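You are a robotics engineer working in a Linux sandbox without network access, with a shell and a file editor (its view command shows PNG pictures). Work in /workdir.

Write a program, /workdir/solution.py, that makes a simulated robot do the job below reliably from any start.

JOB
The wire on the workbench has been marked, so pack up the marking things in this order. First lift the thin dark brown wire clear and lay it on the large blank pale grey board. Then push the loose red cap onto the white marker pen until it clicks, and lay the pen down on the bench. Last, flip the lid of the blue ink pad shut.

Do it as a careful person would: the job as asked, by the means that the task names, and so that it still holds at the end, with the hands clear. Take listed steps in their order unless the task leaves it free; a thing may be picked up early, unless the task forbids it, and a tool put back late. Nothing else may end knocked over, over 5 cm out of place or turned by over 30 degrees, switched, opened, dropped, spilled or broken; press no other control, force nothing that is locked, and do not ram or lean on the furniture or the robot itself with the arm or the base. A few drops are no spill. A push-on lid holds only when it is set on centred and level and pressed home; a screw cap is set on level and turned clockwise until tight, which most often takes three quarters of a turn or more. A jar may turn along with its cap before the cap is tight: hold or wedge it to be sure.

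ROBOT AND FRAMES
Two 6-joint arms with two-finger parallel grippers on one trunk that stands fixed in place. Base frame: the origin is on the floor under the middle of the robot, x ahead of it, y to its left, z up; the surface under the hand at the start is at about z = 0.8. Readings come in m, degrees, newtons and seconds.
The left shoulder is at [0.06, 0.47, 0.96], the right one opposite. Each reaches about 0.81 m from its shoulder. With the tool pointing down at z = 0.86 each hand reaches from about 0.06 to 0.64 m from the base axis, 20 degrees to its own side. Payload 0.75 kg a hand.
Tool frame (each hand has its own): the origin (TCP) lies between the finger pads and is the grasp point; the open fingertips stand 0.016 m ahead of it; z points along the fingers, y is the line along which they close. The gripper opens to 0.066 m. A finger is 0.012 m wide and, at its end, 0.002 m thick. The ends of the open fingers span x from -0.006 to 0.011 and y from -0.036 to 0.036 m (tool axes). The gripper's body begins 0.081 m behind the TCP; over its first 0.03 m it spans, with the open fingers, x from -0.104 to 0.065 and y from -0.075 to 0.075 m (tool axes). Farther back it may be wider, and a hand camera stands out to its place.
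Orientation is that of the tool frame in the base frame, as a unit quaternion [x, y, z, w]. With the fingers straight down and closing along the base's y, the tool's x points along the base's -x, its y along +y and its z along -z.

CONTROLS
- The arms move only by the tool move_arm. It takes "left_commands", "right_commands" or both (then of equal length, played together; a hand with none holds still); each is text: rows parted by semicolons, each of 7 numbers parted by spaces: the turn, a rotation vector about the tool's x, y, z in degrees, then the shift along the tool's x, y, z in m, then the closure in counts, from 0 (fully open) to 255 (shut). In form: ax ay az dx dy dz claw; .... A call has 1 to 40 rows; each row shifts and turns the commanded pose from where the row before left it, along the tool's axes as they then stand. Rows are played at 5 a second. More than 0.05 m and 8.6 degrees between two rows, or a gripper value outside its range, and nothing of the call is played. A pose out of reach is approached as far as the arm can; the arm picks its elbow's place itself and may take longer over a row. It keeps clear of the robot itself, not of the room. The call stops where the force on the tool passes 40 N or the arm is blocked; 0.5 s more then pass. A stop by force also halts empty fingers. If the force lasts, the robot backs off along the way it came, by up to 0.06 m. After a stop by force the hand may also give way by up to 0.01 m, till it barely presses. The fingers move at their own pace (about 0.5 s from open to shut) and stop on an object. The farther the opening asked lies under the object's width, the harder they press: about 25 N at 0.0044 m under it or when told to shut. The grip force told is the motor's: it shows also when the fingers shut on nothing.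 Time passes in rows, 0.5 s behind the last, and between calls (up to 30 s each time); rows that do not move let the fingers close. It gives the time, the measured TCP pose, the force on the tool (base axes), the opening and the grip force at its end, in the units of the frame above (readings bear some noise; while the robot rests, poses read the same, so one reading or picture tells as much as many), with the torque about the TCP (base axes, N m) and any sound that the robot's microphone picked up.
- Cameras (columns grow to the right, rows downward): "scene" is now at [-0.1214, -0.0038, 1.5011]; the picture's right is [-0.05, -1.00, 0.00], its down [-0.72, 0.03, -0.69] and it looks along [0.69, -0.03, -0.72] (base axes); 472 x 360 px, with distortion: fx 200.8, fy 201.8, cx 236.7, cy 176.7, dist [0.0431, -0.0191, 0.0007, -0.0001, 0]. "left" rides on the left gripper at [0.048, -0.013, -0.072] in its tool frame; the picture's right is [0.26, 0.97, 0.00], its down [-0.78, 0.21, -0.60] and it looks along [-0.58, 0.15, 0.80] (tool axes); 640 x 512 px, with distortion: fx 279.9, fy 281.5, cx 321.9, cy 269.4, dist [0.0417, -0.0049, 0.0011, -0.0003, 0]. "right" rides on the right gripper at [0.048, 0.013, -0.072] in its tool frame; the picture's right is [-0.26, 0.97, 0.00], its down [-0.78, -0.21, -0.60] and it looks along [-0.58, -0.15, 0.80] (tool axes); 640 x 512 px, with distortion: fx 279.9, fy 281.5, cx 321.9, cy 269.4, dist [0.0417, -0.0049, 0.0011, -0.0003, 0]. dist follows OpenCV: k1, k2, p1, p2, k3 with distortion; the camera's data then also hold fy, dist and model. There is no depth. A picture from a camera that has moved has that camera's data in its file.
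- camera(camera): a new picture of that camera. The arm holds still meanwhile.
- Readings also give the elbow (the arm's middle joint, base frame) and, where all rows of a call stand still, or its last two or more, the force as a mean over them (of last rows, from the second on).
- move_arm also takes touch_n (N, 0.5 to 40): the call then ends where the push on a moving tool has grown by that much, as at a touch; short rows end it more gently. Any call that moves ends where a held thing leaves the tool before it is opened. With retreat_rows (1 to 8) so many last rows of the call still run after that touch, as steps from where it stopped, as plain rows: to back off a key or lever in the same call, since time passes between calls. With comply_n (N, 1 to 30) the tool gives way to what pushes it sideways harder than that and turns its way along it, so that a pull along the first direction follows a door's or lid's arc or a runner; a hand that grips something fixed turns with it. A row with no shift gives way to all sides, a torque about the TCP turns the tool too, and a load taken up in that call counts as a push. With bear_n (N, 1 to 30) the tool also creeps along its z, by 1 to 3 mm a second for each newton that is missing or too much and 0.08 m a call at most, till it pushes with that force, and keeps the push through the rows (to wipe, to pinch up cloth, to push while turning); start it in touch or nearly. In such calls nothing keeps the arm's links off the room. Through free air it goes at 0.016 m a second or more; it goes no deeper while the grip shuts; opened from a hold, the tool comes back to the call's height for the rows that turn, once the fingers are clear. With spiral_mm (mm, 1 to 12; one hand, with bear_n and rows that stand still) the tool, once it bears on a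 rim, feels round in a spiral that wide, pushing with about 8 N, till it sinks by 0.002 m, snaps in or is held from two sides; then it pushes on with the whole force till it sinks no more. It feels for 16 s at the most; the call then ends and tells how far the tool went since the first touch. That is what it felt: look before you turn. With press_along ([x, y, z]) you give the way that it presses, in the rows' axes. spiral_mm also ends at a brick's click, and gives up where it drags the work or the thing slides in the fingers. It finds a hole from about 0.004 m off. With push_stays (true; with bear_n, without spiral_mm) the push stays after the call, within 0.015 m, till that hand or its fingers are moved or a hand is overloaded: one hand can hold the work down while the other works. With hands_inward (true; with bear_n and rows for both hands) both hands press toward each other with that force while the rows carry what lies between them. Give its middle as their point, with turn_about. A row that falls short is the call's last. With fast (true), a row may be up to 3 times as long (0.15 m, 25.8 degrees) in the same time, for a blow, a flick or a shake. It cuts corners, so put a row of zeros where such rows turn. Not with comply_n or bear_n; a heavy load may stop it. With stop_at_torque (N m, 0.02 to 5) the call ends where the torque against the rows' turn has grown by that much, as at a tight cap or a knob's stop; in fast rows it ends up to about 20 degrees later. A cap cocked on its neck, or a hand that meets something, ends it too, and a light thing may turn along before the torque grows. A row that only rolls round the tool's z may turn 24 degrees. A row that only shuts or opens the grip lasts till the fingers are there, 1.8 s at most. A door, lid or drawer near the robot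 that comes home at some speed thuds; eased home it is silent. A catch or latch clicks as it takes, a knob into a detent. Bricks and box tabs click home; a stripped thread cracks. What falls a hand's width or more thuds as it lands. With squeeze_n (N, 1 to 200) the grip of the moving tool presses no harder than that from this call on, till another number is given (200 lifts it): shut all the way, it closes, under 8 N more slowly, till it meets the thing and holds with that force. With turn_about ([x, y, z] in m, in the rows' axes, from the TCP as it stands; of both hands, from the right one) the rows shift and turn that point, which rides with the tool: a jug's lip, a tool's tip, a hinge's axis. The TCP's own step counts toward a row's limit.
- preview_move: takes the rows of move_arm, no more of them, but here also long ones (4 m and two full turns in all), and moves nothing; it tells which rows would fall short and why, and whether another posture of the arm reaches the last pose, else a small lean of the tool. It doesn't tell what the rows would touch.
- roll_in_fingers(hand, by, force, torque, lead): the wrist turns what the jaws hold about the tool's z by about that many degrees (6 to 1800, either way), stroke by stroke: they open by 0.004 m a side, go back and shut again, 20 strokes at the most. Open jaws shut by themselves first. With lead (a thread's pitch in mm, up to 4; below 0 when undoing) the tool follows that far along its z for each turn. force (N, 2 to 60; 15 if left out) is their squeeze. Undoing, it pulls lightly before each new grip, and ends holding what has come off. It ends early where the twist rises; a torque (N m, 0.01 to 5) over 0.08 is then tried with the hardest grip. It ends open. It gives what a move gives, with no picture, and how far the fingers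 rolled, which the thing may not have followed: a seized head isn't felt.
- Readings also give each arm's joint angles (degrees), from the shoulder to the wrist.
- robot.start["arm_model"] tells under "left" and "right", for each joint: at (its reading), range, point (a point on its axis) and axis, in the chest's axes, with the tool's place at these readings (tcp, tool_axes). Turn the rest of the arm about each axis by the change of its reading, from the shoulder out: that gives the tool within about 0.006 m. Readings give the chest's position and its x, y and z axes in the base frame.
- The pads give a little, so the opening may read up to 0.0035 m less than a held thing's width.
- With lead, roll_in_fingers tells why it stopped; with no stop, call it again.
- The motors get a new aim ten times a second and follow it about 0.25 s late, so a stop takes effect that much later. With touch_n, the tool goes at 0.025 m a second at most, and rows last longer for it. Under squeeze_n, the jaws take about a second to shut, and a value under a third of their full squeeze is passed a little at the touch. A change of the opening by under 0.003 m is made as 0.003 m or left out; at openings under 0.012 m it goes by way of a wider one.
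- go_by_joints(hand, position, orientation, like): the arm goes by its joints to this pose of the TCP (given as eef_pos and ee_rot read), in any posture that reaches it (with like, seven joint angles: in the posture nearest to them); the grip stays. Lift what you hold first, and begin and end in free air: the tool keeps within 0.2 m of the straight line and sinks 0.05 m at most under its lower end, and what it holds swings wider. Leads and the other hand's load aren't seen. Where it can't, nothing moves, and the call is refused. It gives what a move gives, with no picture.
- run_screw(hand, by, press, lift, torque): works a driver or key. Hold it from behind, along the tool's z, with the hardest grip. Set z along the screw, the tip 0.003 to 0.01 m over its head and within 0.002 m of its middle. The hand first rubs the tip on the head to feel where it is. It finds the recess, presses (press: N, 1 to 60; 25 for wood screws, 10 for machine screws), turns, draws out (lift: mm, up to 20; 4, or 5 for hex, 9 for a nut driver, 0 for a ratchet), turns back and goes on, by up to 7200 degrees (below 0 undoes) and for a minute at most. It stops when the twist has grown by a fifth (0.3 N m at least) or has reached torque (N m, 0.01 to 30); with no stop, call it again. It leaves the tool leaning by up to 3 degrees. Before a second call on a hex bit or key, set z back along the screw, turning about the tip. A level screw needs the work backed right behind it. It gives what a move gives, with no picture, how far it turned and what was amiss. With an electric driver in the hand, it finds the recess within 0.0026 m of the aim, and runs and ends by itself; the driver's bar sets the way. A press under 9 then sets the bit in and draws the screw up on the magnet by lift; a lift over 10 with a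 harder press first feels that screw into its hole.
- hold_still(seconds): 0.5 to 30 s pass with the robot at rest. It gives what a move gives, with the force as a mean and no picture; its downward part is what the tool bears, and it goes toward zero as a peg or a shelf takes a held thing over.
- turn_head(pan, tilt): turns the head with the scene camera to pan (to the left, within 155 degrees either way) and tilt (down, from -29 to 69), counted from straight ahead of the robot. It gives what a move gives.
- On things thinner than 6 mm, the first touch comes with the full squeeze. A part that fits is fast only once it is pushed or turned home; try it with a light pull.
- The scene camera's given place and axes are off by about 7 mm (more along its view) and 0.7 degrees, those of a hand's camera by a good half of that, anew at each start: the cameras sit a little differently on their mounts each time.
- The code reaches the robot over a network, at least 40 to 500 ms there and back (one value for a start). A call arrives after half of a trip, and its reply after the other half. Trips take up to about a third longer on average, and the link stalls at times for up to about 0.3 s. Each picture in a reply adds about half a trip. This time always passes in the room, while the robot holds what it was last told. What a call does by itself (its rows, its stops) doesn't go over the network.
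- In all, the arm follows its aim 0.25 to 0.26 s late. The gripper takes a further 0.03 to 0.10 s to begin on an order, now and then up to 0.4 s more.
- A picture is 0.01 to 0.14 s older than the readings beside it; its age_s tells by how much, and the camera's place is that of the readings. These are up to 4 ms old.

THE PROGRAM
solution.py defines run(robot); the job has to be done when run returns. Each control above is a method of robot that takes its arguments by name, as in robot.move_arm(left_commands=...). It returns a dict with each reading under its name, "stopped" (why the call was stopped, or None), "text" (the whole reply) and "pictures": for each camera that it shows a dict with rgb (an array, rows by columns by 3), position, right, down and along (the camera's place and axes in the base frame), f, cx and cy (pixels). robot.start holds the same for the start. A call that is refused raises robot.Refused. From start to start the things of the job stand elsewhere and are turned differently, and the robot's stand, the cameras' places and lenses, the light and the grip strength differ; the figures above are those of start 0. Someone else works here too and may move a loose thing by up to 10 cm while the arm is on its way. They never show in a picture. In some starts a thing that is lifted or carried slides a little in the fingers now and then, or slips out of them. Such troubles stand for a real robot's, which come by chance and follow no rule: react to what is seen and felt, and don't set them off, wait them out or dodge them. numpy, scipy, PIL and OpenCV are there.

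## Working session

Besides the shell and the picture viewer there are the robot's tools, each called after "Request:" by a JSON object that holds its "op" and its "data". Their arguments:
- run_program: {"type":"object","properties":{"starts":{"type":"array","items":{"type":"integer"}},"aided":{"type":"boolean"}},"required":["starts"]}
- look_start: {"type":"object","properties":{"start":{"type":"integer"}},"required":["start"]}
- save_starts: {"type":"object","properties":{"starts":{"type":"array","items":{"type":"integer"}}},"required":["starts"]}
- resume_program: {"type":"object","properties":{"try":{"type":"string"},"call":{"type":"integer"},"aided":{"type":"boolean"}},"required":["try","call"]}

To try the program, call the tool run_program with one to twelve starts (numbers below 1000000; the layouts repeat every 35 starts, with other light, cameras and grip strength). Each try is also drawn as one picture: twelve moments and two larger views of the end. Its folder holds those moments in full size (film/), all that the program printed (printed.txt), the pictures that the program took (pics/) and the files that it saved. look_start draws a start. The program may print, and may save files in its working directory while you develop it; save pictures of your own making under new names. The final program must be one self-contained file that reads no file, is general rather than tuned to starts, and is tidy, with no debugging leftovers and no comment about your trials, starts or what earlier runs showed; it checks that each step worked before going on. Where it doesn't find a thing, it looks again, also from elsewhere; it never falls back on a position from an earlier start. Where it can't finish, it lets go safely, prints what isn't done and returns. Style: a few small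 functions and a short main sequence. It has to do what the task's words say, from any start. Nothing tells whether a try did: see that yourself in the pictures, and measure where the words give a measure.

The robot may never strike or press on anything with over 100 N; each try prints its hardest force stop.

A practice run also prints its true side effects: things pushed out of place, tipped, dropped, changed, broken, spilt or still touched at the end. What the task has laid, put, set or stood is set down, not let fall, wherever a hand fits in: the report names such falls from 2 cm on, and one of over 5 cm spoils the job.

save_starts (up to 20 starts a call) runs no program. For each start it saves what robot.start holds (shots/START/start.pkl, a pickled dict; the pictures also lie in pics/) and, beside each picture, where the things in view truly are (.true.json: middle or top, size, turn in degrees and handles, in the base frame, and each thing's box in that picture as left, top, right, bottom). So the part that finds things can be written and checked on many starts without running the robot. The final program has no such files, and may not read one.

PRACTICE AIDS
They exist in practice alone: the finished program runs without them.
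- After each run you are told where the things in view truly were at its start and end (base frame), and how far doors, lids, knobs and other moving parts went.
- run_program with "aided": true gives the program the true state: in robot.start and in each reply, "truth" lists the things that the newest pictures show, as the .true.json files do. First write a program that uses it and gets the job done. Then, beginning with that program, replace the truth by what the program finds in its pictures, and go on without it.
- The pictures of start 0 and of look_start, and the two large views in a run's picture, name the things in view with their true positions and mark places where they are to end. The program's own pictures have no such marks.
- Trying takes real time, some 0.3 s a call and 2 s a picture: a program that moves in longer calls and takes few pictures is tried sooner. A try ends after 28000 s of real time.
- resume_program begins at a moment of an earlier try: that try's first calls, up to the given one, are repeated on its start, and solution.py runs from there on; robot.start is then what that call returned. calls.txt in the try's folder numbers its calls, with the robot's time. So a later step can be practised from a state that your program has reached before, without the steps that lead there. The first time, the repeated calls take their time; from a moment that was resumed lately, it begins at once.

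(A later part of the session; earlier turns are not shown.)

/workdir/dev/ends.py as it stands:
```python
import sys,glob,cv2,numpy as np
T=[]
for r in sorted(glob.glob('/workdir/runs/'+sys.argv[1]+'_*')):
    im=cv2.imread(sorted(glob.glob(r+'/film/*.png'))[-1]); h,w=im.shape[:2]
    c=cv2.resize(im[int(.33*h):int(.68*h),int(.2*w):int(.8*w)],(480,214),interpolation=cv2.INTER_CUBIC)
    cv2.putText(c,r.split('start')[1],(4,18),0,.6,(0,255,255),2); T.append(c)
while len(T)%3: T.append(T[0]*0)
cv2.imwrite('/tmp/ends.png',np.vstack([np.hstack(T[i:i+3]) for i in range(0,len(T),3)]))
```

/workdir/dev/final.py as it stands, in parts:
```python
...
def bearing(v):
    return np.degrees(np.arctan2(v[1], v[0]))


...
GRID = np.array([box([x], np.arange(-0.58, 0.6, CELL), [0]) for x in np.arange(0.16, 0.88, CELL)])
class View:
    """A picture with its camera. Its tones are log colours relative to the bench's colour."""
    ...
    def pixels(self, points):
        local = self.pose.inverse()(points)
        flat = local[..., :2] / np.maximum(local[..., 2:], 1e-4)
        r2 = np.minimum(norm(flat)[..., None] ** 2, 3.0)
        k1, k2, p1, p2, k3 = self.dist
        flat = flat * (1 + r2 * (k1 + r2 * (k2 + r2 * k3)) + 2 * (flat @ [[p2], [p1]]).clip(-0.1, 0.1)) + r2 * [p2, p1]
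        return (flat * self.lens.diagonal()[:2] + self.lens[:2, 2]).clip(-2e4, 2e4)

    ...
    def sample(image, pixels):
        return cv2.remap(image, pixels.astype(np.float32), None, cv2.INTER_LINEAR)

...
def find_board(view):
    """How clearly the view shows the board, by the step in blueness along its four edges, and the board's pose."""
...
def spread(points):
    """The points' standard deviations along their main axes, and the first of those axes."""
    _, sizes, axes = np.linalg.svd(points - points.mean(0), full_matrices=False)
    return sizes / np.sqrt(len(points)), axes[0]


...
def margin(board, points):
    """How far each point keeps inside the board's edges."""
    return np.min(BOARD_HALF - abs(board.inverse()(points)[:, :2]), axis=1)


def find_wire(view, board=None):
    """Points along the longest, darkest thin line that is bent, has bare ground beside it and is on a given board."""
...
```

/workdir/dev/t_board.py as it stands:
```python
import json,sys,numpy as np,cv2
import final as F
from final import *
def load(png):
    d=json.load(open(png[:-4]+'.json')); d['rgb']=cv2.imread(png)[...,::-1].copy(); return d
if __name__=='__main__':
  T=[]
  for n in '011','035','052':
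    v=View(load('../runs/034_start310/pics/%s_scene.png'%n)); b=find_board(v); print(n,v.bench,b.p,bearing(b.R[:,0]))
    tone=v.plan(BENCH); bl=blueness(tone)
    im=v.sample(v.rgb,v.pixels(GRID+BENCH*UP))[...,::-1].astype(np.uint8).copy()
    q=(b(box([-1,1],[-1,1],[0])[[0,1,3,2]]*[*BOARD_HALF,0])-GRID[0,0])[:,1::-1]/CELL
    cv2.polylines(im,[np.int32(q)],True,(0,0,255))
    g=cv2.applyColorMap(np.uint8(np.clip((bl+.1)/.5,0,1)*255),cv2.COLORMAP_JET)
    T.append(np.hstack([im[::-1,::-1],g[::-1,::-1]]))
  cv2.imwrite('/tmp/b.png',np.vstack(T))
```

Request:
{"op": "run_program", "data": {"starts": [327,328,329,330,331,332,333,334,335,336,337,338]}}

```text
start 327: the program ran to its end; ended at 251 s after 177 calls; force stops 0; side effects: none; picture: runs/047_start327/film.png
truly, at the start (base frame, m): brown wire middle [0.524, -0.032, 0.803]; blank backing board middle [0.417, 0.272, 0.801], turned -114.0 degrees; marker pen middle [0.299, -0.18, 0.809], turned -90.0 degrees; ink pad lid middle [0.558, -0.182, 0.84], turned to 110.1 degrees (shut 0.0, open 179.0); marker cap middle [0.33, -0.05, 0.82], turned -90.0 degrees; ink pad middle [0.532, -0.23, 0.807], turned -28.0 degrees; staple gun middle [0.426, -0.466, 0.811], turned -73.0 degrees; staple gun lever middle [0.382, -0.468, 0.811], turned to -0.0 degrees (shut 0.0, open 26.0)
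truly, at the end (base frame, m): brown wire middle [0.395, 0.296, 0.806]; blank backing board middle [0.411, 0.275, 0.801], turned -114.0 degrees; marker pen middle [0.322, -0.179, 0.809], turned -90.0 degrees; ink pad lid middle [0.528, -0.235, 0.814], turned to -0.0 degrees (shut 0.0, open 179.0); staple gun lever middle [0.382, -0.468, 0.811], turned to -0.0 degrees (shut 0.0, open 26.0); staple gun middle [0.426, -0.466, 0.811], turned -73.0 degrees; magazine catch middle [0.456, -0.529, 0.811], turned to -0.0 degrees (shut 0.0, open 28.0); staple magazine middle [0.462, -0.486, 0.811], slid to 0.0003 (shut 0.0, open 0.09); packing tape roll middle [0.411, -0.638, 0.799], turned -90.0 degrees; board offcut middle [0.419, -0.593, 0.776], turned -90.0 degrees; board offcut middle [0.493, -0.483, 0.801], turned -90.0 degrees; staple box middle [0.563, -0.618, 0.789], turned 179.0 degrees; marker cap middle [0.268, -0.179, 0.809], turned 90.0 degrees; foam board strip middle [0.463, -0.773, 0.777], turned -37.0 degrees; foam board strip middle [0.457, -0.789, 0.782], turned -37.0 degrees; foam board strip middle [0.422, -0.81, 0.782], turned -37.0 degrees
truly, parts that move: ink pad lid turns from 0 (shut) to 179 (open) degrees: 110.1 at the start, -0 to 110.1 on the way, -0 at the end; staple gun lever turns from 0 (shut) to 26 (open) degrees: -0 at the start, -0 to -0 on the way, -0 at the end; magazine catch turns from 0 (shut) to 28 (open) degrees: -0 at the start, -0 to -0 on the way, -0 at the end; staple magazine slides from 0 (shut) to 90 (open) mm: 0.3 at the start, 0.3 to 0.3 on the way, 0.3 at the end

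start 328: the program ran to its end; ended at 225 s after 167 calls; force stops 0; side effects: none; picture: runs/047_start328/film.png
truly, at the start (base frame, m): brown wire middle [0.524, -0.032, 0.803]; blank backing board middle [0.415, 0.315, 0.801], turned 115.0 degrees; marker pen middle [0.299, -0.18, 0.809], turned -90.0 degrees; ink pad lid middle [0.631, -0.331, 0.84], turned to 110.1 degrees (shut 0.0, open 179.0); marker cap middle [0.33, -0.05, 0.82], turned -90.0 degrees; staple gun middle [0.426, -0.466, 0.811], turned -73.0 degrees; staple gun lever middle [0.382, -0.468, 0.811], turned to -0.0 degrees (shut 0.0, open 26.0); ink pad middle [0.58, -0.312, 0.807], turned -110.0 degrees; magazine catch middle [0.456, -0.529, 0.811], turned to -0.0 degrees (shut 0.0, open 28.0)
truly, at the end (base frame, m): brown wire middle [0.393, 0.323, 0.806]; blank backing board middle [0.415, 0.315, 0.801], turned 115.0 degrees; marker pen middle [0.329, -0.177, 0.809], turned -90.0 degrees; ink pad lid middle [0.574, -0.312, 0.814], turned to -0.0 degrees (shut 0.0, open 179.0); staple gun lever middle [0.382, -0.468, 0.811], turned to -0.0 degrees (shut 0.0, open 26.0); staple gun middle [0.426, -0.466, 0.811], turned -73.0 degrees; magazine catch middle [0.456, -0.529, 0.811], turned to -0.0 degrees (shut 0.0, open 28.0); staple magazine middle [0.462, -0.486, 0.811], slid to 0.0003 (shut 0.0, open 0.09); packing tape roll middle [0.411, -0.638, 0.799], turned -90.0 degrees; board offcut middle [0.419, -0.593, 0.776], turned -90.0 degrees; board offcut middle [0.493, -0.483, 0.801], turned -90.0 degrees; marker cap middle [0.275, -0.177, 0.809], turned 90.0 degrees; staple box middle [0.563, -0.618, 0.789], turned 179.0 degrees; ink pad middle [0.574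, -0.312, 0.807], turned -112.0 degrees; foam board strip middle [0.463, -0.773, 0.777], turned -37.0 degrees; foam board strip middle [0.457, -0.789, 0.782], turned -37.0 degrees
truly, parts that move: ink pad lid turns from 0 (shut) to 179 (open) degrees: 110.1 at the start, -0 to 110.1 on the way, -0 at the end; staple gun lever turns from 0 (shut) to 26 (open) degrees: -0 at the start, -0 to -0 on the way, -0 at the end; magazine catch turns from 0 (shut) to 28 (open) degrees: -0 at the start, -0 to -0 on the way, -0 at the end; staple magazine slides from 0 (shut) to 90 (open) mm: 0.3 at the start, 0.3 to 0.3 on the way, 0.3 at the end

start 329: the program ran to its end; ended at 278 s after 180 calls; force stops 0; side effects: none; picture: runs/047_start329/film.png
truly, at the start (base frame, m): brown wire middle [0.524, -0.082, 0.803]; blank backing board middle [0.612, 0.223, 0.801], turned -18.0 degrees; marker pen middle [0.299, -0.23, 0.809], turned -90.0 degrees; ink pad lid middle [0.575, -0.337, 0.84], turned to 110.1 degrees (shut 0.0, open 179.0); marker cap middle [0.33, -0.1, 0.82], turned -90.0 degrees; staple gun lever middle [0.382, -0.518, 0.811], turned to -0.0 degrees (shut 0.0, open 26.0); staple gun middle [0.426, -0.516, 0.811], turned -73.0 degrees; ink pad middle [0.52, -0.337, 0.807], turned -90.0 degrees; board offcut middle [0.493, -0.533, 0.801], turned -90.0 degrees; board offcut middle [0.419, -0.643, 0.776], turned -90.0 degrees; packing tape roll middle [0.411, -0.688, 0.799], turned -90.0 degrees
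truly, at the end (base frame, m): brown wire middle [0.607, 0.26, 0.806]; blank backing board middle [0.611, 0.223, 0.801], turned -18.0 degrees; marker pen middle [0.32, -0.232, 0.809], turned -90.0 degrees; ink pad lid middle [0.515, -0.338, 0.814], turned to -0.0 degrees (shut 0.0, open 179.0); staple gun lever middle [0.382, -0.518, 0.811], turned to -0.0 degrees (shut 0.0, open 26.0); staple gun middle [0.426, -0.516, 0.811], turned -73.0 degrees; staple magazine middle [0.462, -0.536, 0.811], slid to 0.0003 (shut 0.0, open 0.09); magazine catch middle [0.456, -0.579, 0.811], turned to -0.0 degrees (shut 0.0, open 28.0); board offcut middle [0.493, -0.533, 0.801], turned -90.0 degrees; board offcut middle [0.419, -0.643, 0.776], turned -90.0 degrees; packing tape roll middle [0.411, -0.688, 0.799], turned -90.0 degrees; marker cap middle [0.266, -0.231, 0.809], turned 90.0 degrees; moulding chip middle [0.458, -0.675, 0.777], turned -90.0 degrees; ink pad middle [0.515, -0.338, 0.807], turned -90.0 degrees; staple box middle [0.563, -0.668, 0.789], turned 179.0 degrees; foam board strip middle [0.463, -0.823, 0.777], turned -37.0 degrees
truly, parts that move: ink pad lid turns from 0 (shut) to 179 (open) degrees: 110.1 at the start, -0 to 110.1 on the way, -0 at the end; staple gun lever turns from 0 (shut) to 26 (open) degrees: -0 at the start, -0 to -0 on the way, -0 at the end; staple magazine slides from 0 (shut) to 90 (open) mm: 0.3 at the start, 0.3 to 0.3 on the way, 0.3 at the end; magazine catch turns from 0 (shut) to 28 (open) degrees: -0 at the start, -0 to -0 on the way, -0 at the end

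start 330: the program ran to its end; ended at 220 s after 166 calls; force stops 0; side effects: none; picture: runs/047_start330/film.png
truly, at the start (base frame, m): brown wire middle [0.524, 0.018, 0.803]; blank backing board middle [0.444, 0.322, 0.801], turned -143.0 degrees; marker pen middle [0.299, -0.13, 0.809], turned -90.0 degrees; ink pad lid middle [0.39, -0.104, 0.84], turned to 110.1 degrees (shut 0.0, open 179.0); marker cap middle [0.33, 0.0, 0.82], turned -90.0 degrees; ink pad middle [0.444, -0.104, 0.807], turned 90.0 degrees; staple gun middle [0.426, -0.416, 0.811], turned -73.0 degrees; staple gun lever middle [0.382, -0.418, 0.811], turned to -0.0 degrees (shut 0.0, open 26.0); magazine catch middle [0.456, -0.479, 0.811], turned to -0.0 degrees (shut 0.0, open 28.0)
truly, at the end (base frame, m): brown wire middle [0.426, 0.311, 0.806]; blank backing board middle [0.437, 0.331, 0.801], turned -143.0 degrees; marker pen middle [0.301, -0.123, 0.809], turned -76.0 degrees; ink pad lid middle [0.446, -0.104, 0.814], turned to -0.0 degrees (shut 0.0, open 179.0); staple gun lever middle [0.382, -0.418, 0.811], turned to -0.0 degrees (shut 0.0, open 26.0); packing tape roll middle [0.411, -0.588, 0.799], turned -90.0 degrees; staple gun middle [0.426, -0.416, 0.811], turned -73.0 degrees; magazine catch middle [0.456, -0.479, 0.811], turned to -0.0 degrees (shut 0.0, open 28.0); board offcut middle [0.419, -0.543, 0.776], turned -90.0 degrees; staple magazine middle [0.462, -0.436, 0.811], slid to 0.0003 (shut 0.0, open 0.09); board offcut middle [0.493, -0.433, 0.801], turned -90.0 degrees; staple box middle [0.563, -0.568, 0.789], turned 179.0 degrees; foam board strip middle [0.463, -0.723, 0.777], turned -37.0 degrees; foam board strip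 middle [0.422, -0.76, 0.782], turned -37.0 degrees; foam board strip middle [0.457, -0.739, 0.782], turned -37.0 degrees; foam board strip middle [0.443, -0.758, 0.777], turned -37.0 degrees
truly, parts that move: ink pad lid turns from 0 (shut) to 179 (open) degrees: 110.1 at the start, -0 to 110.1 on the way, -0 at the end; staple gun lever turns from 0 (shut) to 26 (open) degrees: -0 at the start, -0 to -0 on the way, -0 at the end; magazine catch turns from 0 (shut) to 28 (open) degrees: -0 at the start, -0 to -0 on the way, -0 at the end; staple magazine slides from 0 (shut) to 90 (open) mm: 0.3 at the start, 0.3 to 0.3 on the way, 0.3 at the end

start 331: the program ran to its end; ended at 213 s after 161 calls; force stops 0; side effects: none; picture: runs/047_start331/film.png
truly, at the start (base frame, m): brown wire middle [0.524, -0.032, 0.803]; blank backing board middle [0.418, 0.343, 0.801], turned -1.0 degrees; marker pen middle [0.299, -0.18, 0.809], turned -90.0 degrees; ink pad lid middle [0.359, -0.336, 0.84], turned to 110.1 degrees (shut 0.0, open 179.0); marker cap middle [0.33, -0.05, 0.82], turned -90.0 degrees; ink pad middle [0.402, -0.302, 0.807], turned 129.0 degrees; staple gun lever middle [0.382, -0.468, 0.811], turned to -0.0 degrees (shut 0.0, open 26.0); staple gun middle [0.426, -0.466, 0.811], turned -73.0 degrees; magazine catch middle [0.456, -0.529, 0.811], turned to -0.0 degrees (shut 0.0, open 28.0); board offcut middle [0.493, -0.483, 0.801], turned -90.0 degrees; board offcut middle [0.419, -0.593, 0.776], turned -90.0 degrees; packing tape roll middle [0.411, -0.638, 0.799], turned -90.0 degrees; moulding chip middle [0.458, -0.625, 0.777], turned -90.0 degrees; staple box middle [0.563, -0.618, 0.789], turned 179.0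 degrees
truly, at the end (base frame, m): brown wire middle [0.394, 0.362, 0.806]; blank backing board middle [0.418, 0.343, 0.801], turned -1.0 degrees; marker pen middle [0.32, -0.18, 0.809], turned -92.0 degrees; ink pad lid middle [0.402, -0.301, 0.814], turned to -0.0 degrees (shut 0.0, open 179.0); staple gun lever middle [0.382, -0.468, 0.811], turned to -0.0 degrees (shut 0.0, open 26.0); staple gun middle [0.426, -0.466, 0.811], turned -73.0 degrees; magazine catch middle [0.456, -0.529, 0.811], turned to -0.0 degrees (shut 0.0, open 28.0); staple magazine middle [0.462, -0.486, 0.811], slid to 0.0003 (shut 0.0, open 0.09); packing tape roll middle [0.411, -0.638, 0.799], turned -90.0 degrees; board offcut middle [0.419, -0.593, 0.776], turned -90.0 degrees; board offcut middle [0.493, -0.483, 0.801], turned -90.0 degrees; ink pad middle [0.402, -0.301, 0.807], turned 129.0 degrees; staple box middle [0.563, -0.618, 0.789], turned 179.0 degrees; marker cap middle [0.266, -0.178, 0.809], turned 88.0 degrees; foam board strip middle [0.463, -0.773, 0.777], turned -37.0 degrees; foam board strip middle [0.457, -0.789, 0.782], turned -37.0 degrees
truly, parts that move: ink pad lid turns from 0 (shut) to 179 (open) degrees: 110.1 at the start, -0 to 110.1 on the way, -0 at the end; staple gun lever turns from 0 (shut) to 26 (open) degrees: -0 at the start, -0 to -0 on the way, -0 at the end; magazine catch turns from 0 (shut) to 28 (open) degrees: -0 at the start, -0 to -0 on the way, -0 at the end; staple magazine slides from 0 (shut) to 90 (open) mm: 0.3 at the start, 0.3 to 0.3 on the way, 0.3 at the end

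start 332: the program ran to its end; ended at 238 s after 161 calls; force stops 0; side effects: none; picture: runs/047_start332/film.png
truly, at the start (base frame, m): brown wire middle [0.524, -0.082, 0.803]; blank backing board middle [0.592, 0.222, 0.801], turned 24.0 degrees; marker pen middle [0.299, -0.23, 0.809], turned -90.0 degrees; ink pad lid middle [0.519, -0.288, 0.84], turned to 110.1 degrees (shut 0.0, open 179.0); marker cap middle [0.33, -0.1, 0.82], turned -90.0 degrees; staple gun middle [0.426, -0.516, 0.811], turned -73.0 degrees; staple gun lever middle [0.382, -0.518, 0.811], turned to -0.0 degrees (shut 0.0, open 26.0); ink pad middle [0.561, -0.323, 0.807], turned 50.0 degrees; staple magazine middle [0.462, -0.536, 0.811], slid to 0.0003 (shut 0.0, open 0.09); board offcut middle [0.493, -0.533, 0.801], turned -90.0 degrees; magazine catch middle [0.456, -0.579, 0.811], turned to -0.0 degrees (shut 0.0, open 28.0); board offcut middle [0.419, -0.643, 0.776], turned -90.0 degrees; packing tape roll middle [0.411, -0.688, 0.799], turned -90.0 degrees; moulding chip middle [0.458, -0.675, 0.777], turned -90.0 degrees
truly, at the end (base frame, m): brown wire middle [0.592, 0.217, 0.806]; blank backing board middle [0.591, 0.222, 0.801], turned 24.0 degrees; marker pen middle [0.321, -0.229, 0.809], turned -90.0 degrees; ink pad lid middle [0.562, -0.325, 0.814], turned to -0.0 degrees (shut 0.0, open 179.0); staple gun lever middle [0.382, -0.518, 0.811], turned to -0.0 degrees (shut 0.0, open 26.0); staple gun middle [0.426, -0.516, 0.811], turned -73.0 degrees; staple magazine middle [0.462, -0.536, 0.811], slid to 0.0003 (shut 0.0, open 0.09); magazine catch middle [0.456, -0.579, 0.811], turned to -0.0 degrees (shut 0.0, open 28.0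); board offcut middle [0.493, -0.533, 0.801], turned -90.0 degrees; board offcut middle [0.419, -0.643, 0.776], turned -90.0 degrees; packing tape roll middle [0.411, -0.688, 0.799], turned -90.0 degrees; marker cap middle [0.267, -0.229, 0.809], turned 90.0 degrees; moulding chip middle [0.458, -0.675, 0.777], turned -90.0 degrees; ink pad middle [0.562, -0.325, 0.807], turned 51.0 degrees; staple box middle [0.563, -0.668, 0.789], turned 179.0 degrees; foam board strip middle [0.463, -0.823, 0.777], turned -37.0 degrees
truly, parts that move: ink pad lid turns from 0 (shut) to 179 (open) degrees: 110.1 at the start, -0 to 110.1 on the way, -0 at the end; staple gun lever turns from 0 (shut) to 26 (open) degrees: -0 at the start, -0 to -0 on the way, -0 at the end; staple magazine slides from 0 (shut) to 90 (open) mm: 0.3 at the start, 0.3 to 0.3 on the way, 0.3 at the end; magazine catch turns from 0 (shut) to 28 (open) degrees: -0 at the start, -0 to -0 on the way, -0 at the end

start 333: the program ran to its end; ended at 235 s after 165 calls; force stops 0; side effects: none; picture: runs/047_start333/film.png
truly, at the start (base frame, m): brown wire middle [0.524, -0.032, 0.803]; blank backing board middle [0.443, 0.27, 0.801], turned -113.0 degrees; marker pen middle [0.299, -0.18, 0.809], turned -90.0 degrees; ink pad lid middle [0.605, -0.301, 0.84], turned to 110.1 degrees (shut 0.0, open 179.0); staple gun middle [0.426, -0.466, 0.811], turned -73.0 degrees; staple gun lever middle [0.382, -0.468, 0.811], turned to -0.0 degrees (shut 0.0, open 26.0); marker cap middle [0.33, -0.05, 0.82], turned -90.0 degrees; board offcut middle [0.493, -0.483, 0.801], turned -90.0 degrees; magazine catch middle [0.456, -0.529, 0.811], turned to -0.0 degrees (shut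 0.0, open 28.0); ink pad middle [0.576, -0.347, 0.807], turned -32.0 degrees; board offcut middle [0.419, -0.593, 0.776], turned -90.0 degrees; packing tape roll middle [0.411, -0.638, 0.799], turned -90.0 degrees; staple box middle [0.563, -0.618, 0.789], turned 179.0 degrees
truly, at the end (base frame, m): brown wire middle [0.453, 0.29, 0.806]; blank backing board middle [0.441, 0.27, 0.801], turned -113.0 degrees; marker pen middle [0.321, -0.176, 0.809], turned -91.0 degrees; ink pad lid middle [0.571, -0.351, 0.814], turned to -0.0 degrees (shut 0.0, open 179.0); staple gun lever middle [0.382, -0.468, 0.811], turned to -0.0 degrees (shut 0.0, open 26.0); staple gun middle [0.426, -0.466, 0.811], turned -73.0 degrees; magazine catch middle [0.456, -0.529, 0.811], turned to -0.0 degrees (shut 0.0, open 28.0); staple magazine middle [0.462, -0.486, 0.811], slid to 0.0003 (shut 0.0, open 0.09); packing tape roll middle [0.411, -0.638, 0.799], turned -90.0 degrees; board offcut middle [0.419, -0.593, 0.776], turned -90.0 degrees; board offcut middle [0.493, -0.483, 0.801], turned -90.0 degrees; staple box middle [0.563, -0.618, 0.789], turned 179.0 degrees; marker cap middle [0.267, -0.176, 0.809], turned 89.0 degrees; ink pad middle [0.571, -0.351, 0.807], turned -31.0 degrees; foam board strip middle [0.463, -0.773, 0.777], turned -37.0 degrees; foam board strip middle [0.457, -0.789, 0.782], turned -37.0 degrees
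truly, parts that move: ink pad lid turns from 0 (shut) to 179 (open) degrees: 110.1 at the start, -0 to 110.1 on the way, -0 at the end; staple gun lever turns from 0 (shut) to 26 (open) degrees: -0 at the start, -0 to -0 on the way, -0 at the end; magazine catch turns from 0 (shut) to 28 (open) degrees: -0 at the start, -0 to -0 on the way, -0 at the end; staple magazine slides from 0 (shut) to 90 (open) mm: 0.3 at the start, 0.3 to 0.3 on the way, 0.3 at the end

start 334: the program ran to its end; ended at 248 s after 185 calls; force stops 0; side effects: none; picture: runs/047_start334/film.png
truly, at the start (base frame, m): brown wire middle [0.524, -0.032, 0.803]; blank backing board middle [0.641, 0.237, 0.801], turned 46.0 degrees; marker pen middle [0.299, -0.18, 0.809], turned -90.0 degrees; ink pad lid middle [0.511, -0.232, 0.84], turned to 110.1 degrees (shut 0.0, open 179.0); marker cap middle [0.33, -0.05, 0.82], turned -90.0 degrees; staple gun middle [0.426, -0.466, 0.811], turned -73.0 degrees; staple gun lever middle [0.382, -0.468, 0.811], turned to -0.0 degrees (shut 0.0, open 26.0); ink pad middle [0.46, -0.252, 0.807], turned -69.0 degrees; staple magazine middle [0.462, -0.486, 0.811], slid to 0.0003 (shut 0.0, open 0.09); board offcut middle [0.493, -0.483, 0.801], turned -90.0 degrees; magazine catch middle [0.456, -0.529, 0.811], turned to -0.0 degrees (shut 0.0, open 28.0); board offcut middle [0.419, -0.593, 0.776], turned -90.0 degrees; packing tape roll middle [0.411, -0.638, 0.799], turned -90.0 degrees; moulding chip middle [0.458, -0.625, 0.777], turned -90.0 degrees
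truly, at the end (base frame, m): brown wire middle [0.615, 0.217, 0.806]; blank backing board middle [0.641, 0.237, 0.801], turned 46.0 degrees; marker pen middle [0.325, -0.181, 0.809], turned -89.0 degrees; ink pad lid middle [0.455, -0.255, 0.814], turned to -0.0 degrees (shut 0.0, open 179.0); staple gun lever middle [0.382, -0.468, 0.811], turned to -0.0 degrees (shut 0.0, open 26.0); staple gun middle [0.426, -0.466, 0.811], turned -73.0 degrees; magazine catch middle [0.456, -0.529, 0.811], turned to -0.0 degrees (shut 0.0, open 28.0); staple magazine middle [0.462, -0.486, 0.811], slid to 0.0003 (shut 0.0, open 0.09); packing tape roll middle [0.411, -0.638, 0.799], turned -90.0 degrees; board offcut middle [0.419, -0.593, 0.776], turned -90.0 degrees; board offcut middle [0.493, -0.483, 0.801], turned -90.0 degrees; ink pad middle [0.455, -0.255, 0.807], turned -68.0 degrees; staple box middle [0.563, -0.618, 0.789], turned 179.0 degrees; marker cap middle [0.271, -0.181, 0.809], turned 91.0 degrees; foam board strip middle [0.463, -0.773, 0.777], turned -37.0 degrees; foam board strip middle [0.457, -0.789, 0.782], turned -37.0 degrees
truly, parts that move: ink pad lid turns from 0 (shut) to 179 (open) degrees: 110.1 at the start, -0 to 110.1 on the way, -0 at the end; staple gun lever turns from 0 (shut) to 26 (open) degrees: -0 at the start, -0 to -0 on the way, -0 at the end; staple magazine slides from 0 (shut) to 90 (open) mm: 0.3 at the start, 0.3 to 0.3 on the way, 0.3 at the end; magazine catch turns from 0 (shut) to 28 (open) degrees: -0 at the start, -0 to -0 on the way, -0 at the end

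start 335: the program ran to its end; ended at 217 s after 162 calls; force stops 0; side effects: none; picture: runs/047_start335/film.png
truly, at the start (base frame, m): brown wire middle [0.524, -0.032, 0.803]; blank backing board middle [0.454, 0.231, 0.801], turned -64.0 degrees; marker pen middle [0.299, -0.18, 0.809], turned -90.0 degrees; ink pad lid middle [0.453, -0.266, 0.84], turned to 110.1 degrees (shut 0.0, open 179.0); marker cap middle [0.33, -0.05, 0.82], turned -90.0 degrees; ink pad middle [0.459, -0.212, 0.807], turned 174.0 degrees; staple gun middle [0.426, -0.466, 0.811], turned -73.0 degrees; staple gun lever middle [0.382, -0.468, 0.811], turned to -0.0 degrees (shut 0.0, open 26.0); staple magazine middle [0.462, -0.486, 0.811], slid to 0.0003 (shut 0.0, open 0.09); magazine catch middle [0.456, -0.529, 0.811], turned to -0.0 degrees (shut 0.0, open 28.0); board offcut middle [0.419, -0.593, 0.776], turned -90.0 degrees
truly, at the end (base frame, m): brown wire middle [0.449, 0.241, 0.806]; blank backing board middle [0.454, 0.231, 0.801], turned -64.0 degrees; marker pen middle [0.303, -0.173, 0.809], turned -90.0 degrees; ink pad lid middle [0.457, -0.211, 0.814], turned to -0.0 degrees (shut 0.0, open 179.0); staple gun lever middle [0.382, -0.468, 0.811], turned to -0.0 degrees (shut 0.0, open 26.0); staple gun middle [0.426, -0.466, 0.811], turned -73.0 degrees; magazine catch middle [0.456, -0.529, 0.811], turned to -0.0 degrees (shut 0.0, open 28.0); staple magazine middle [0.462, -0.486, 0.811], slid to 0.0003 (shut 0.0, open 0.09); packing tape roll middle [0.411, -0.638, 0.799], turned -90.0 degrees; board offcut middle [0.419, -0.593, 0.776], turned -90.0 degrees; board offcut middle [0.493, -0.483, 0.801], turned -90.0 degrees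; staple box middle [0.563, -0.618, 0.789], turned 179.0 degrees; marker cap middle [0.249, -0.173, 0.809], turned 90.0 degrees; ink pad middle [0.457, -0.211, 0.807], turned 174.0 degrees; foam board strip middle [0.463, -0.773, 0.777], turned -37.0 degrees; foam board strip middle [0.457, -0.789, 0.782], turned -37.0 degrees
truly, parts that move: ink pad lid turns from 0 (shut) to 179 (open) degrees: 110.1 at the start, -0 to 110.1 on the way, -0 at the end; staple gun lever turns from 0 (shut) to 26 (open) degrees: -0 at the start, -0 to -0 on the way, -0 at the end; staple magazine slides from 0 (shut) to 90 (open) mm: 0.3 at the start, 0.3 to 0.3 on the way, 0.3 at the end; magazine catch turns from 0 (shut) to 28 (open) degrees: -0 at the start, -0 to -0 on the way, -0 at the end

start 336: the program ran to its end; ended at 242 s after 187 calls; force stops 0; side effects: none; picture: runs/047_start336/film.png
truly, at the start (base frame, m): brown wire middle [0.574, -0.032, 0.803]; blank backing board middle [0.647, 0.27, 0.801], turned 155.0 degrees; marker pen middle [0.349, -0.18, 0.809], turned -90.0 degrees; ink pad lid middle [0.471, -0.27, 0.84], turned to 110.1 degrees (shut 0.0, open 179.0); marker cap middle [0.38, -0.05, 0.82], turned -90.0 degrees; ink pad middle [0.525, -0.258, 0.807], turned 103.0 degrees; staple gun middle [0.476, -0.466, 0.811], turned -73.0 degrees; staple gun lever middle [0.432, -0.468, 0.811], turned to -0.0 degrees (shut 0.0, open 26.0); staple magazine middle [0.512, -0.486, 0.811], slid to 0.0003 (shut 0.0, open 0.09); magazine catch middle [0.506, -0.529, 0.811], turned to -0.0 degrees (shut 0.0, open 28.0); board offcut middle [0.469, -0.593, 0.776], turned -90.0 degrees
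truly, at the end (base frame, m): brown wire middle [0.636, 0.31, 0.806]; blank backing board middle [0.645, 0.27, 0.801], turned 155.0 degrees; marker pen middle [0.374, -0.17, 0.809], turned -90.0 degrees; ink pad lid middle [0.525, -0.258, 0.814], turned to -0.0 degrees (shut 0.0, open 179.0); staple gun lever middle [0.432, -0.468, 0.811], turned to -0.0 degrees (shut 0.0, open 26.0); staple gun middle [0.476, -0.466, 0.811], turned -73.0 degrees; magazine catch middle [0.506, -0.529, 0.811], turned to -0.0 degrees (shut 0.0, open 28.0); staple magazine middle [0.512, -0.486, 0.811], slid to 0.0003 (shut 0.0, open 0.09); packing tape roll middle [0.461, -0.638, 0.799], turned -90.0 degrees; board offcut middle [0.469, -0.593, 0.776], turned -90.0 degrees; board offcut middle [0.543, -0.483, 0.801], turned -90.0 degrees; marker cap middle [0.32, -0.17, 0.809], turned 90.0 degrees; board offcut middle [0.137, -0.695, 0.701], turned -90.0 degrees; ink pad middle [0.525, -0.258, 0.807], turned 102.0 degrees; staple box middle [0.613, -0.618, 0.789], turned 179.0 degrees; foam board strip middle [0.513, -0.773, 0.777], turned -37.0 degrees
truly, parts that move: ink pad lid turns from 0 (shut) to 179 (open) degrees: 110.1 at the start, -0 to 110.1 on the way, -0 at the end; staple gun lever turns from 0 (shut) to 26 (open) degrees: -0 at the start, -0 to -0 on the way, -0 at the end; staple magazine slides from 0 (shut) to 90 (open) mm: 0.3 at the start, 0.3 to 0.3 on the way, 0.3 at the end; magazine catch turns from 0 (shut) to 28 (open) degrees: -0 at the start, -0 to -0 on the way, -0 at the end

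start 337: the program ran to its end; ended at 234 s after 162 calls; force stops 0; side effects: none; picture: runs/047_start337/film.png
truly, at the start (base frame, m): brown wire middle [0.524, -0.032, 0.803]; blank backing board middle [0.45, 0.297, 0.801], turned -154.0 degrees; marker pen middle [0.299, -0.18, 0.809], turned -90.0 degrees; ink pad lid middle [0.569, -0.294, 0.84], turned to 110.1 degrees (shut 0.0, open 179.0); marker cap middle [0.33, -0.05, 0.82], turned -90.0 degrees; staple gun middle [0.426, -0.466, 0.811], turned -73.0 degrees; staple gun lever middle [0.382, -0.468, 0.811], turned to -0.0 degrees (shut 0.0, open 26.0); board offcut middle [0.493, -0.483, 0.801], turned -90.0 degrees; magazine catch middle [0.456, -0.529, 0.811], turned to -0.0 degrees (shut 0.0, open 28.0); ink pad middle [0.617, -0.321, 0.807], turned 61.0 degrees; board offcut middle [0.419, -0.593, 0.776], turned -90.0 degrees; packing tape roll middle [0.411, -0.638, 0.799], turned -90.0 degrees
truly, at the end (base frame, m): brown wire middle [0.431, 0.303, 0.806]; blank backing board middle [0.447, 0.305, 0.801], turned -154.0 degrees; marker pen middle [0.324, -0.177, 0.809], turned -90.0 degrees; ink pad lid middle [0.618, -0.321, 0.814], turned to -0.0 degrees (shut 0.0, open 179.0); staple gun lever middle [0.382, -0.468, 0.811], turned to -0.0 degrees (shut 0.0, open 26.0); staple gun middle [0.426, -0.466, 0.811], turned -73.0 degrees; magazine catch middle [0.456, -0.529, 0.811], turned to -0.0 degrees (shut 0.0, open 28.0); staple magazine middle [0.462, -0.486, 0.811], slid to 0.0003 (shut 0.0, open 0.09); packing tape roll middle [0.411, -0.638, 0.799], turned -90.0 degrees; board offcut middle [0.419, -0.593, 0.776], turned -90.0 degrees; board offcut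 middle [0.493, -0.483, 0.801], turned -90.0 degrees; staple box middle [0.563, -0.618, 0.789], turned 179.0 degrees; marker cap middle [0.27, -0.177, 0.809], turned 90.0 degrees; foam board strip middle [0.463, -0.773, 0.777], turned -37.0 degrees; foam board strip middle [0.457, -0.789, 0.782], turned -37.0 degrees; foam board strip middle [0.422, -0.81, 0.782], turned -37.0 degrees
truly, parts that move: ink pad lid turns from 0 (shut) to 179 (open) degrees: 110.1 at the start, -0 to 110.1 on the way, -0 at the end; staple gun lever turns from 0 (shut) to 26 (open) degrees: -0 at the start, -0 to -0 on the way, -0 at the end; magazine catch turns from 0 (shut) to 28 (open) degrees: -0 at the start, -0 to -0 on the way, -0 at the end; staple magazine slides from 0 (shut) to 90 (open) mm: 0.3 at the start, 0.3 to 0.3 on the way, 0.3 at the end

start 338: the program ran to its end; ended at 206 s after 167 calls; force stops 0; side effects: none; picture: runs/047_start338/film.png
truly, at the start (base frame, m): brown wire middle [0.524, 0.018, 0.803]; blank backing board middle [0.455, 0.358, 0.801], turned 155.0 degrees; marker pen middle [0.299, -0.13, 0.809], turned -90.0 degrees; ink pad lid middle [0.364, -0.298, 0.84], turned to 110.1 degrees (shut 0.0, open 179.0); ink pad middle [0.394, -0.252, 0.807], turned 148.0 degrees; staple gun middle [0.426, -0.416, 0.811], turned -73.0 degrees; staple gun lever middle [0.382, -0.418, 0.811], turned to -0.0 degrees (shut 0.0, open 26.0); staple magazine middle [0.462, -0.436, 0.811], slid to 0.0003 (shut 0.0, open 0.09); marker cap middle [0.33, 0.0, 0.82], turned -90.0 degrees; board offcut middle [0.493, -0.433, 0.801], turned -90.0 degrees; magazine catch middle [0.456, -0.479, 0.811], turned to -0.0 degrees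 (shut 0.0, open 28.0); board offcut middle [0.419, -0.543, 0.776], turned -90.0 degrees; packing tape roll middle [0.411, -0.588, 0.799], turned -90.0 degrees; moulding chip middle [0.458, -0.575, 0.777], turned -90.0 degrees; staple box middle [0.563, -0.568, 0.789], turned 179.0 degrees; moulding length middle [0.665, -0.499, 0.782], turned -1.0 degrees
truly, at the end (base frame, m): brown wire middle [0.444, 0.367, 0.806]; blank backing board middle [0.455, 0.358, 0.801], turned 155.0 degrees; marker pen middle [0.327, -0.129, 0.809], turned -90.0 degrees; ink pad lid middle [0.393, -0.252, 0.814], turned to -0.0 degrees (shut 0.0, open 179.0); staple gun lever middle [0.382, -0.418, 0.811], turned to -0.0 degrees (shut 0.0, open 26.0); staple gun middle [0.426, -0.416, 0.811], turned -73.0 degrees; packing tape roll middle [0.411, -0.588, 0.799], turned -90.0 degrees; magazine catch middle [0.456, -0.479, 0.811], turned to -0.0 degrees (shut 0.0, open 28.0); staple magazine middle [0.462, -0.436, 0.811], slid to 0.0003 (shut 0.0, open 0.09); board offcut middle [0.419, -0.543, 0.776], turned -90.0 degrees; board offcut middle [0.493, -0.433, 0.801], turned -90.0 degrees; ink pad middle [0.393, -0.252, 0.807], turned 149.0 degrees; staple box middle [0.563, -0.568, 0.789], turned 179.0 degrees; foam board strip middle [0.463, -0.723, 0.777], turned -37.0 degrees; foam board strip middle [0.457, -0.739, 0.782], turned -37.0 degrees; foam board strip middle [0.422, -0.76, 0.782], turned -37.0 degrees
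truly, parts that move: ink pad lid turns from 0 (shut) to 179 (open) degrees: 110.1 at the start, -0 to 110.1 on the way, -0 at the end; staple gun lever turns from 0 (shut) to 26 (open) degrees: -0 at the start, -0 to -0 on the way, -0 at the end; staple magazine slides from 0 (shut) to 90 (open) mm: 0.3 at the start, 0.3 to 0.3 on the way, 0.3 at the end; magazine catch turns from 0 (shut) to 28 (open) degrees: -0 at the start, -0 to -0 on the way, -0 at the end
```

```bash
cd /workdir && python3 dev/ends.py 047; for d in runs/047_*; do echo $d $(cat $d/printed.txt | head -5); done
```

```text
runs/047_start327
runs/047_start328
runs/047_start329
runs/047_start330
runs/047_start331
runs/047_start332
runs/047_start333
runs/047_start334
runs/047_start335
runs/047_start336
runs/047_start337
runs/047_start338
```

View /tmp/ends.png

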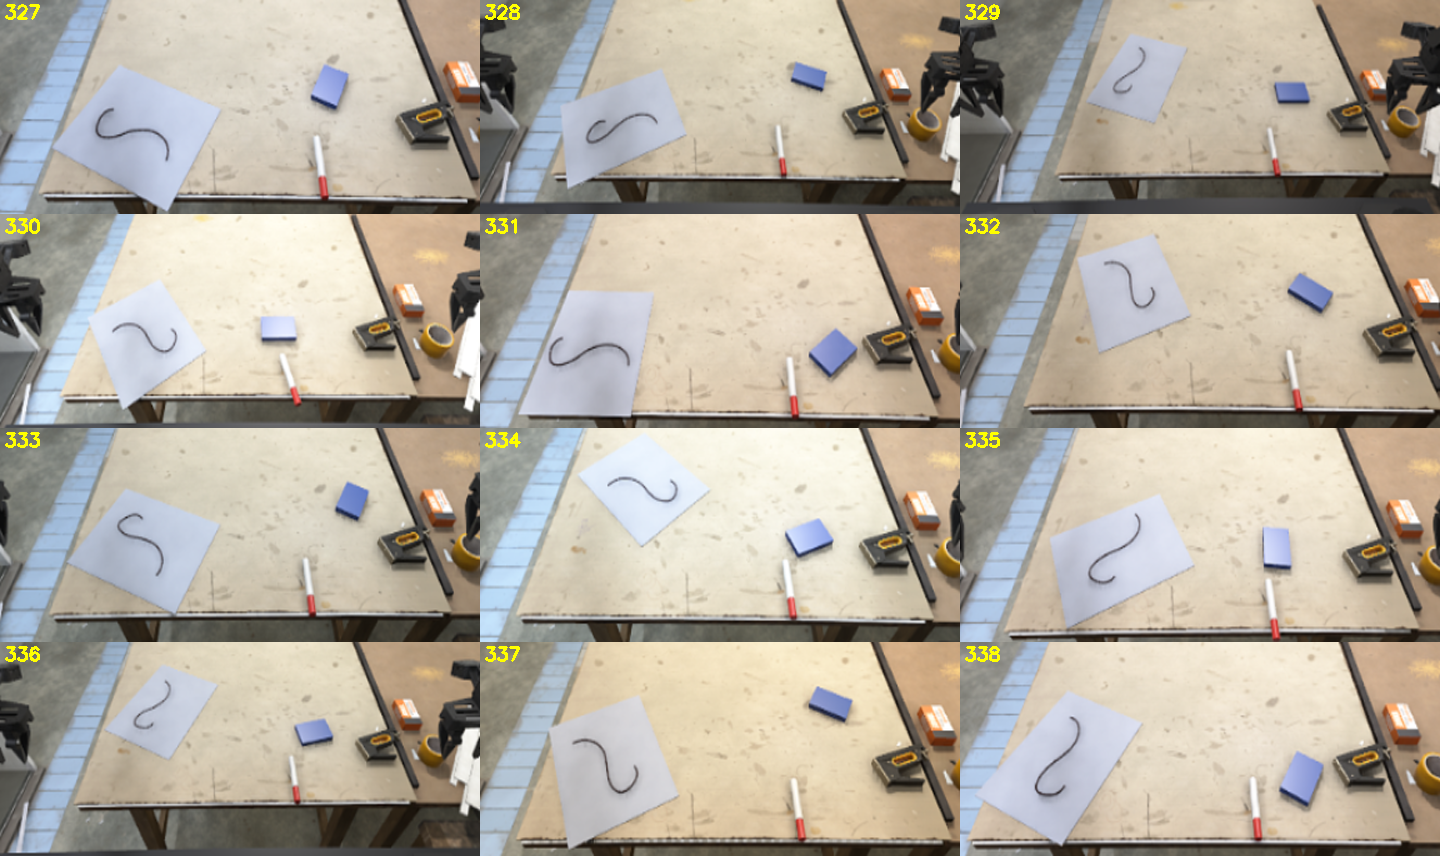

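```bash
cd /workdir && cp solution.py dev/fallback_047.py; cd dev; cat > t_marg.py <<'E'
from t_board import *
import final as N, glob, sys
from multiprocessing import Pool
cv2.setNumThreads(1)
def job(r):
    sc=sorted(glob.glob(r+'/pics/*_scene.png'))
    v=N.View(load(sc[-1])); _,b=N.find_board(v); w=N.find_wire(v,b)
    w0=N.find_wire(N.View(load(sc[1])))
    ax=lambda w: N.bearing(N.spread(w)[1])
    return '%s:%s/%s/%d'%(r.split('start')[1],None if w is None else round(1000*N.margin(b,w).min()),None if w is None or w0 is None else round((ax(w)-ax(w0)+90)%180-90),len(sc))
if __name__=='__main__':
    print('start:margin/turn/scenepics',*Pool(2).map(job,sorted(sum([glob.glob('../runs/'+a+'_*') for a in sys.argv[1:]],[]))))
E
python3 t_marg.py 047; python3 t_marg.py 044;  python3 t_marg.py 032 033 034
```

```text
start:margin/turn/scenepics 327:57/-40/10 328:62/-1/10 329:63/45/10 330:52/-45/10 331:14/-20/10 332:53/-74/10 333:57/-68/10 334:-15/-24/11 335:49/36/10 336:53/44/10 337:54/-64/10 338:65/50/10
start:margin/turn/scenepics 315:59/51/10 316:53/-63/10 317:54/-61/10 318:45/-58/10 319:57/-87/10 320:47/-44/10 321:56/-39/10 322:42/76/10 323:39/69/15 324:46/-11/10 325:39/-21/10 326:47/11/10
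start:margin/turn/scenepics 280:60/47/9 281:47/-68/9 282:23/42/9 283:31/-59/9 284:46/-85/9 285:62/-53/9 286:62/-36/9 287:38/78/9 288:32/-25/9 289:43/-7/9 290:39/-16/9 291:45/-46/9 292:50/-73/9 293:60/4/9 294:49/46/9 295:35/-40/9 296:52/64/9 297:63/-66/9 298:61/-62/9 299:55/-47/9 300:28/34/9 301:56/58/9 302:62/-70/9 303:60/35/9 304:49/-42/9 305:43/43/9 306:60/83/9 307:59/-75/9 308:41/None/9 309:46/-15/9 310:-6/-37/9 311:33/50/9 312:65/-28/9 313:62/-66/9 314:46/3/9
```

```bash
cd /workdir/dev && cat > t_show.py <<'E'
from t_board import *
import final as N, glob, sys
ims=[]
for r in sys.argv[1:]:
  for f in sorted(glob.glob('../runs/'+r+'/pics/*_scene.png'))[1:]:
    v=N.View(load(f)); sc,b=N.find_board(v); w=N.find_wire(v,b if len(ims)>1 else None)
    print(f[-13:-10],v.bench.round(),round(sc,2),b.p.round(3),round(N.bearing(b.R[:,0])),None if w is None else (w.mean(0).round(3),N.margin(b,w).min().round(3)))
    rgb=v.sample(v.rgb,v.pixels(N.GRID+N.BENCH*N.UP)).astype(np.uint8)[...,::-1].copy()
    c=lambda p:((p[...,:2]-N.GRID[0,0,:2])/N.CELL)[...,::-1].astype(np.int32)
    cv2.polylines(rgb,[c(b(np.array([[.17,.132,0],[.17,-.132,0],[-.17,-.132,0],[-.17,.132,0]])))],True,(0,0,255))
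    if w is not None:
        for q in c(w): cv2.circle(rgb,tuple(map(int,q)),0,(0,255,0))
    ims.append(rgb[::-1,::-1][:,:380])
ims+=[ims[0]*0]*(-len(ims)%4)
cv2.imwrite('/tmp/a.png',np.vstack([np.hstack(ims[k:k+4]) for k in range(0,len(ims),4)]))
E
python3 t_show.py 047_start334
```

```text
010 [255. 254. 227.] 0.27 [ 0.582 -0.366  0.803] 92 (array([ 0.537, -0.021,  0.803]), np.float64(-0.267))
018 [255. 254. 228.] 0.28 [ 0.426 -0.21   0.803] 96 (array([ 0.537, -0.019,  0.803]), np.float64(-0.097))
039 [251. 239. 214.] 0.3 [ 0.584 -0.364  0.803] 92 None
054 [254. 254. 228.] 0.28 [ 0.584 -0.366  0.803] 92 None
064 [255. 254. 227.] 0.28 [ 0.582 -0.366  0.803] 92 None
066 [255. 255. 227.] 0.28 [ 0.412 -0.366  0.803] 92 (array([ 0.445, -0.23 ,  0.803]), np.float64(-0.015))
081 [236. 222. 196.] 0.31 [ 0.584 -0.362  0.803] 92 None
088 [238. 225. 198.] 0.31 [ 0.582 -0.362  0.803] 92 None
153 [255. 252. 223.] 0.3 [ 0.414 -0.366  0.803] 92 (array([ 0.445, -0.226,  0.803]), np.float64(-0.015))
176 [255. 254. 227.] 0.3 [ 0.414 -0.366  0.803] 92 (array([ 0.445, -0.23 ,  0.803]), np.float64(-0.015))
```

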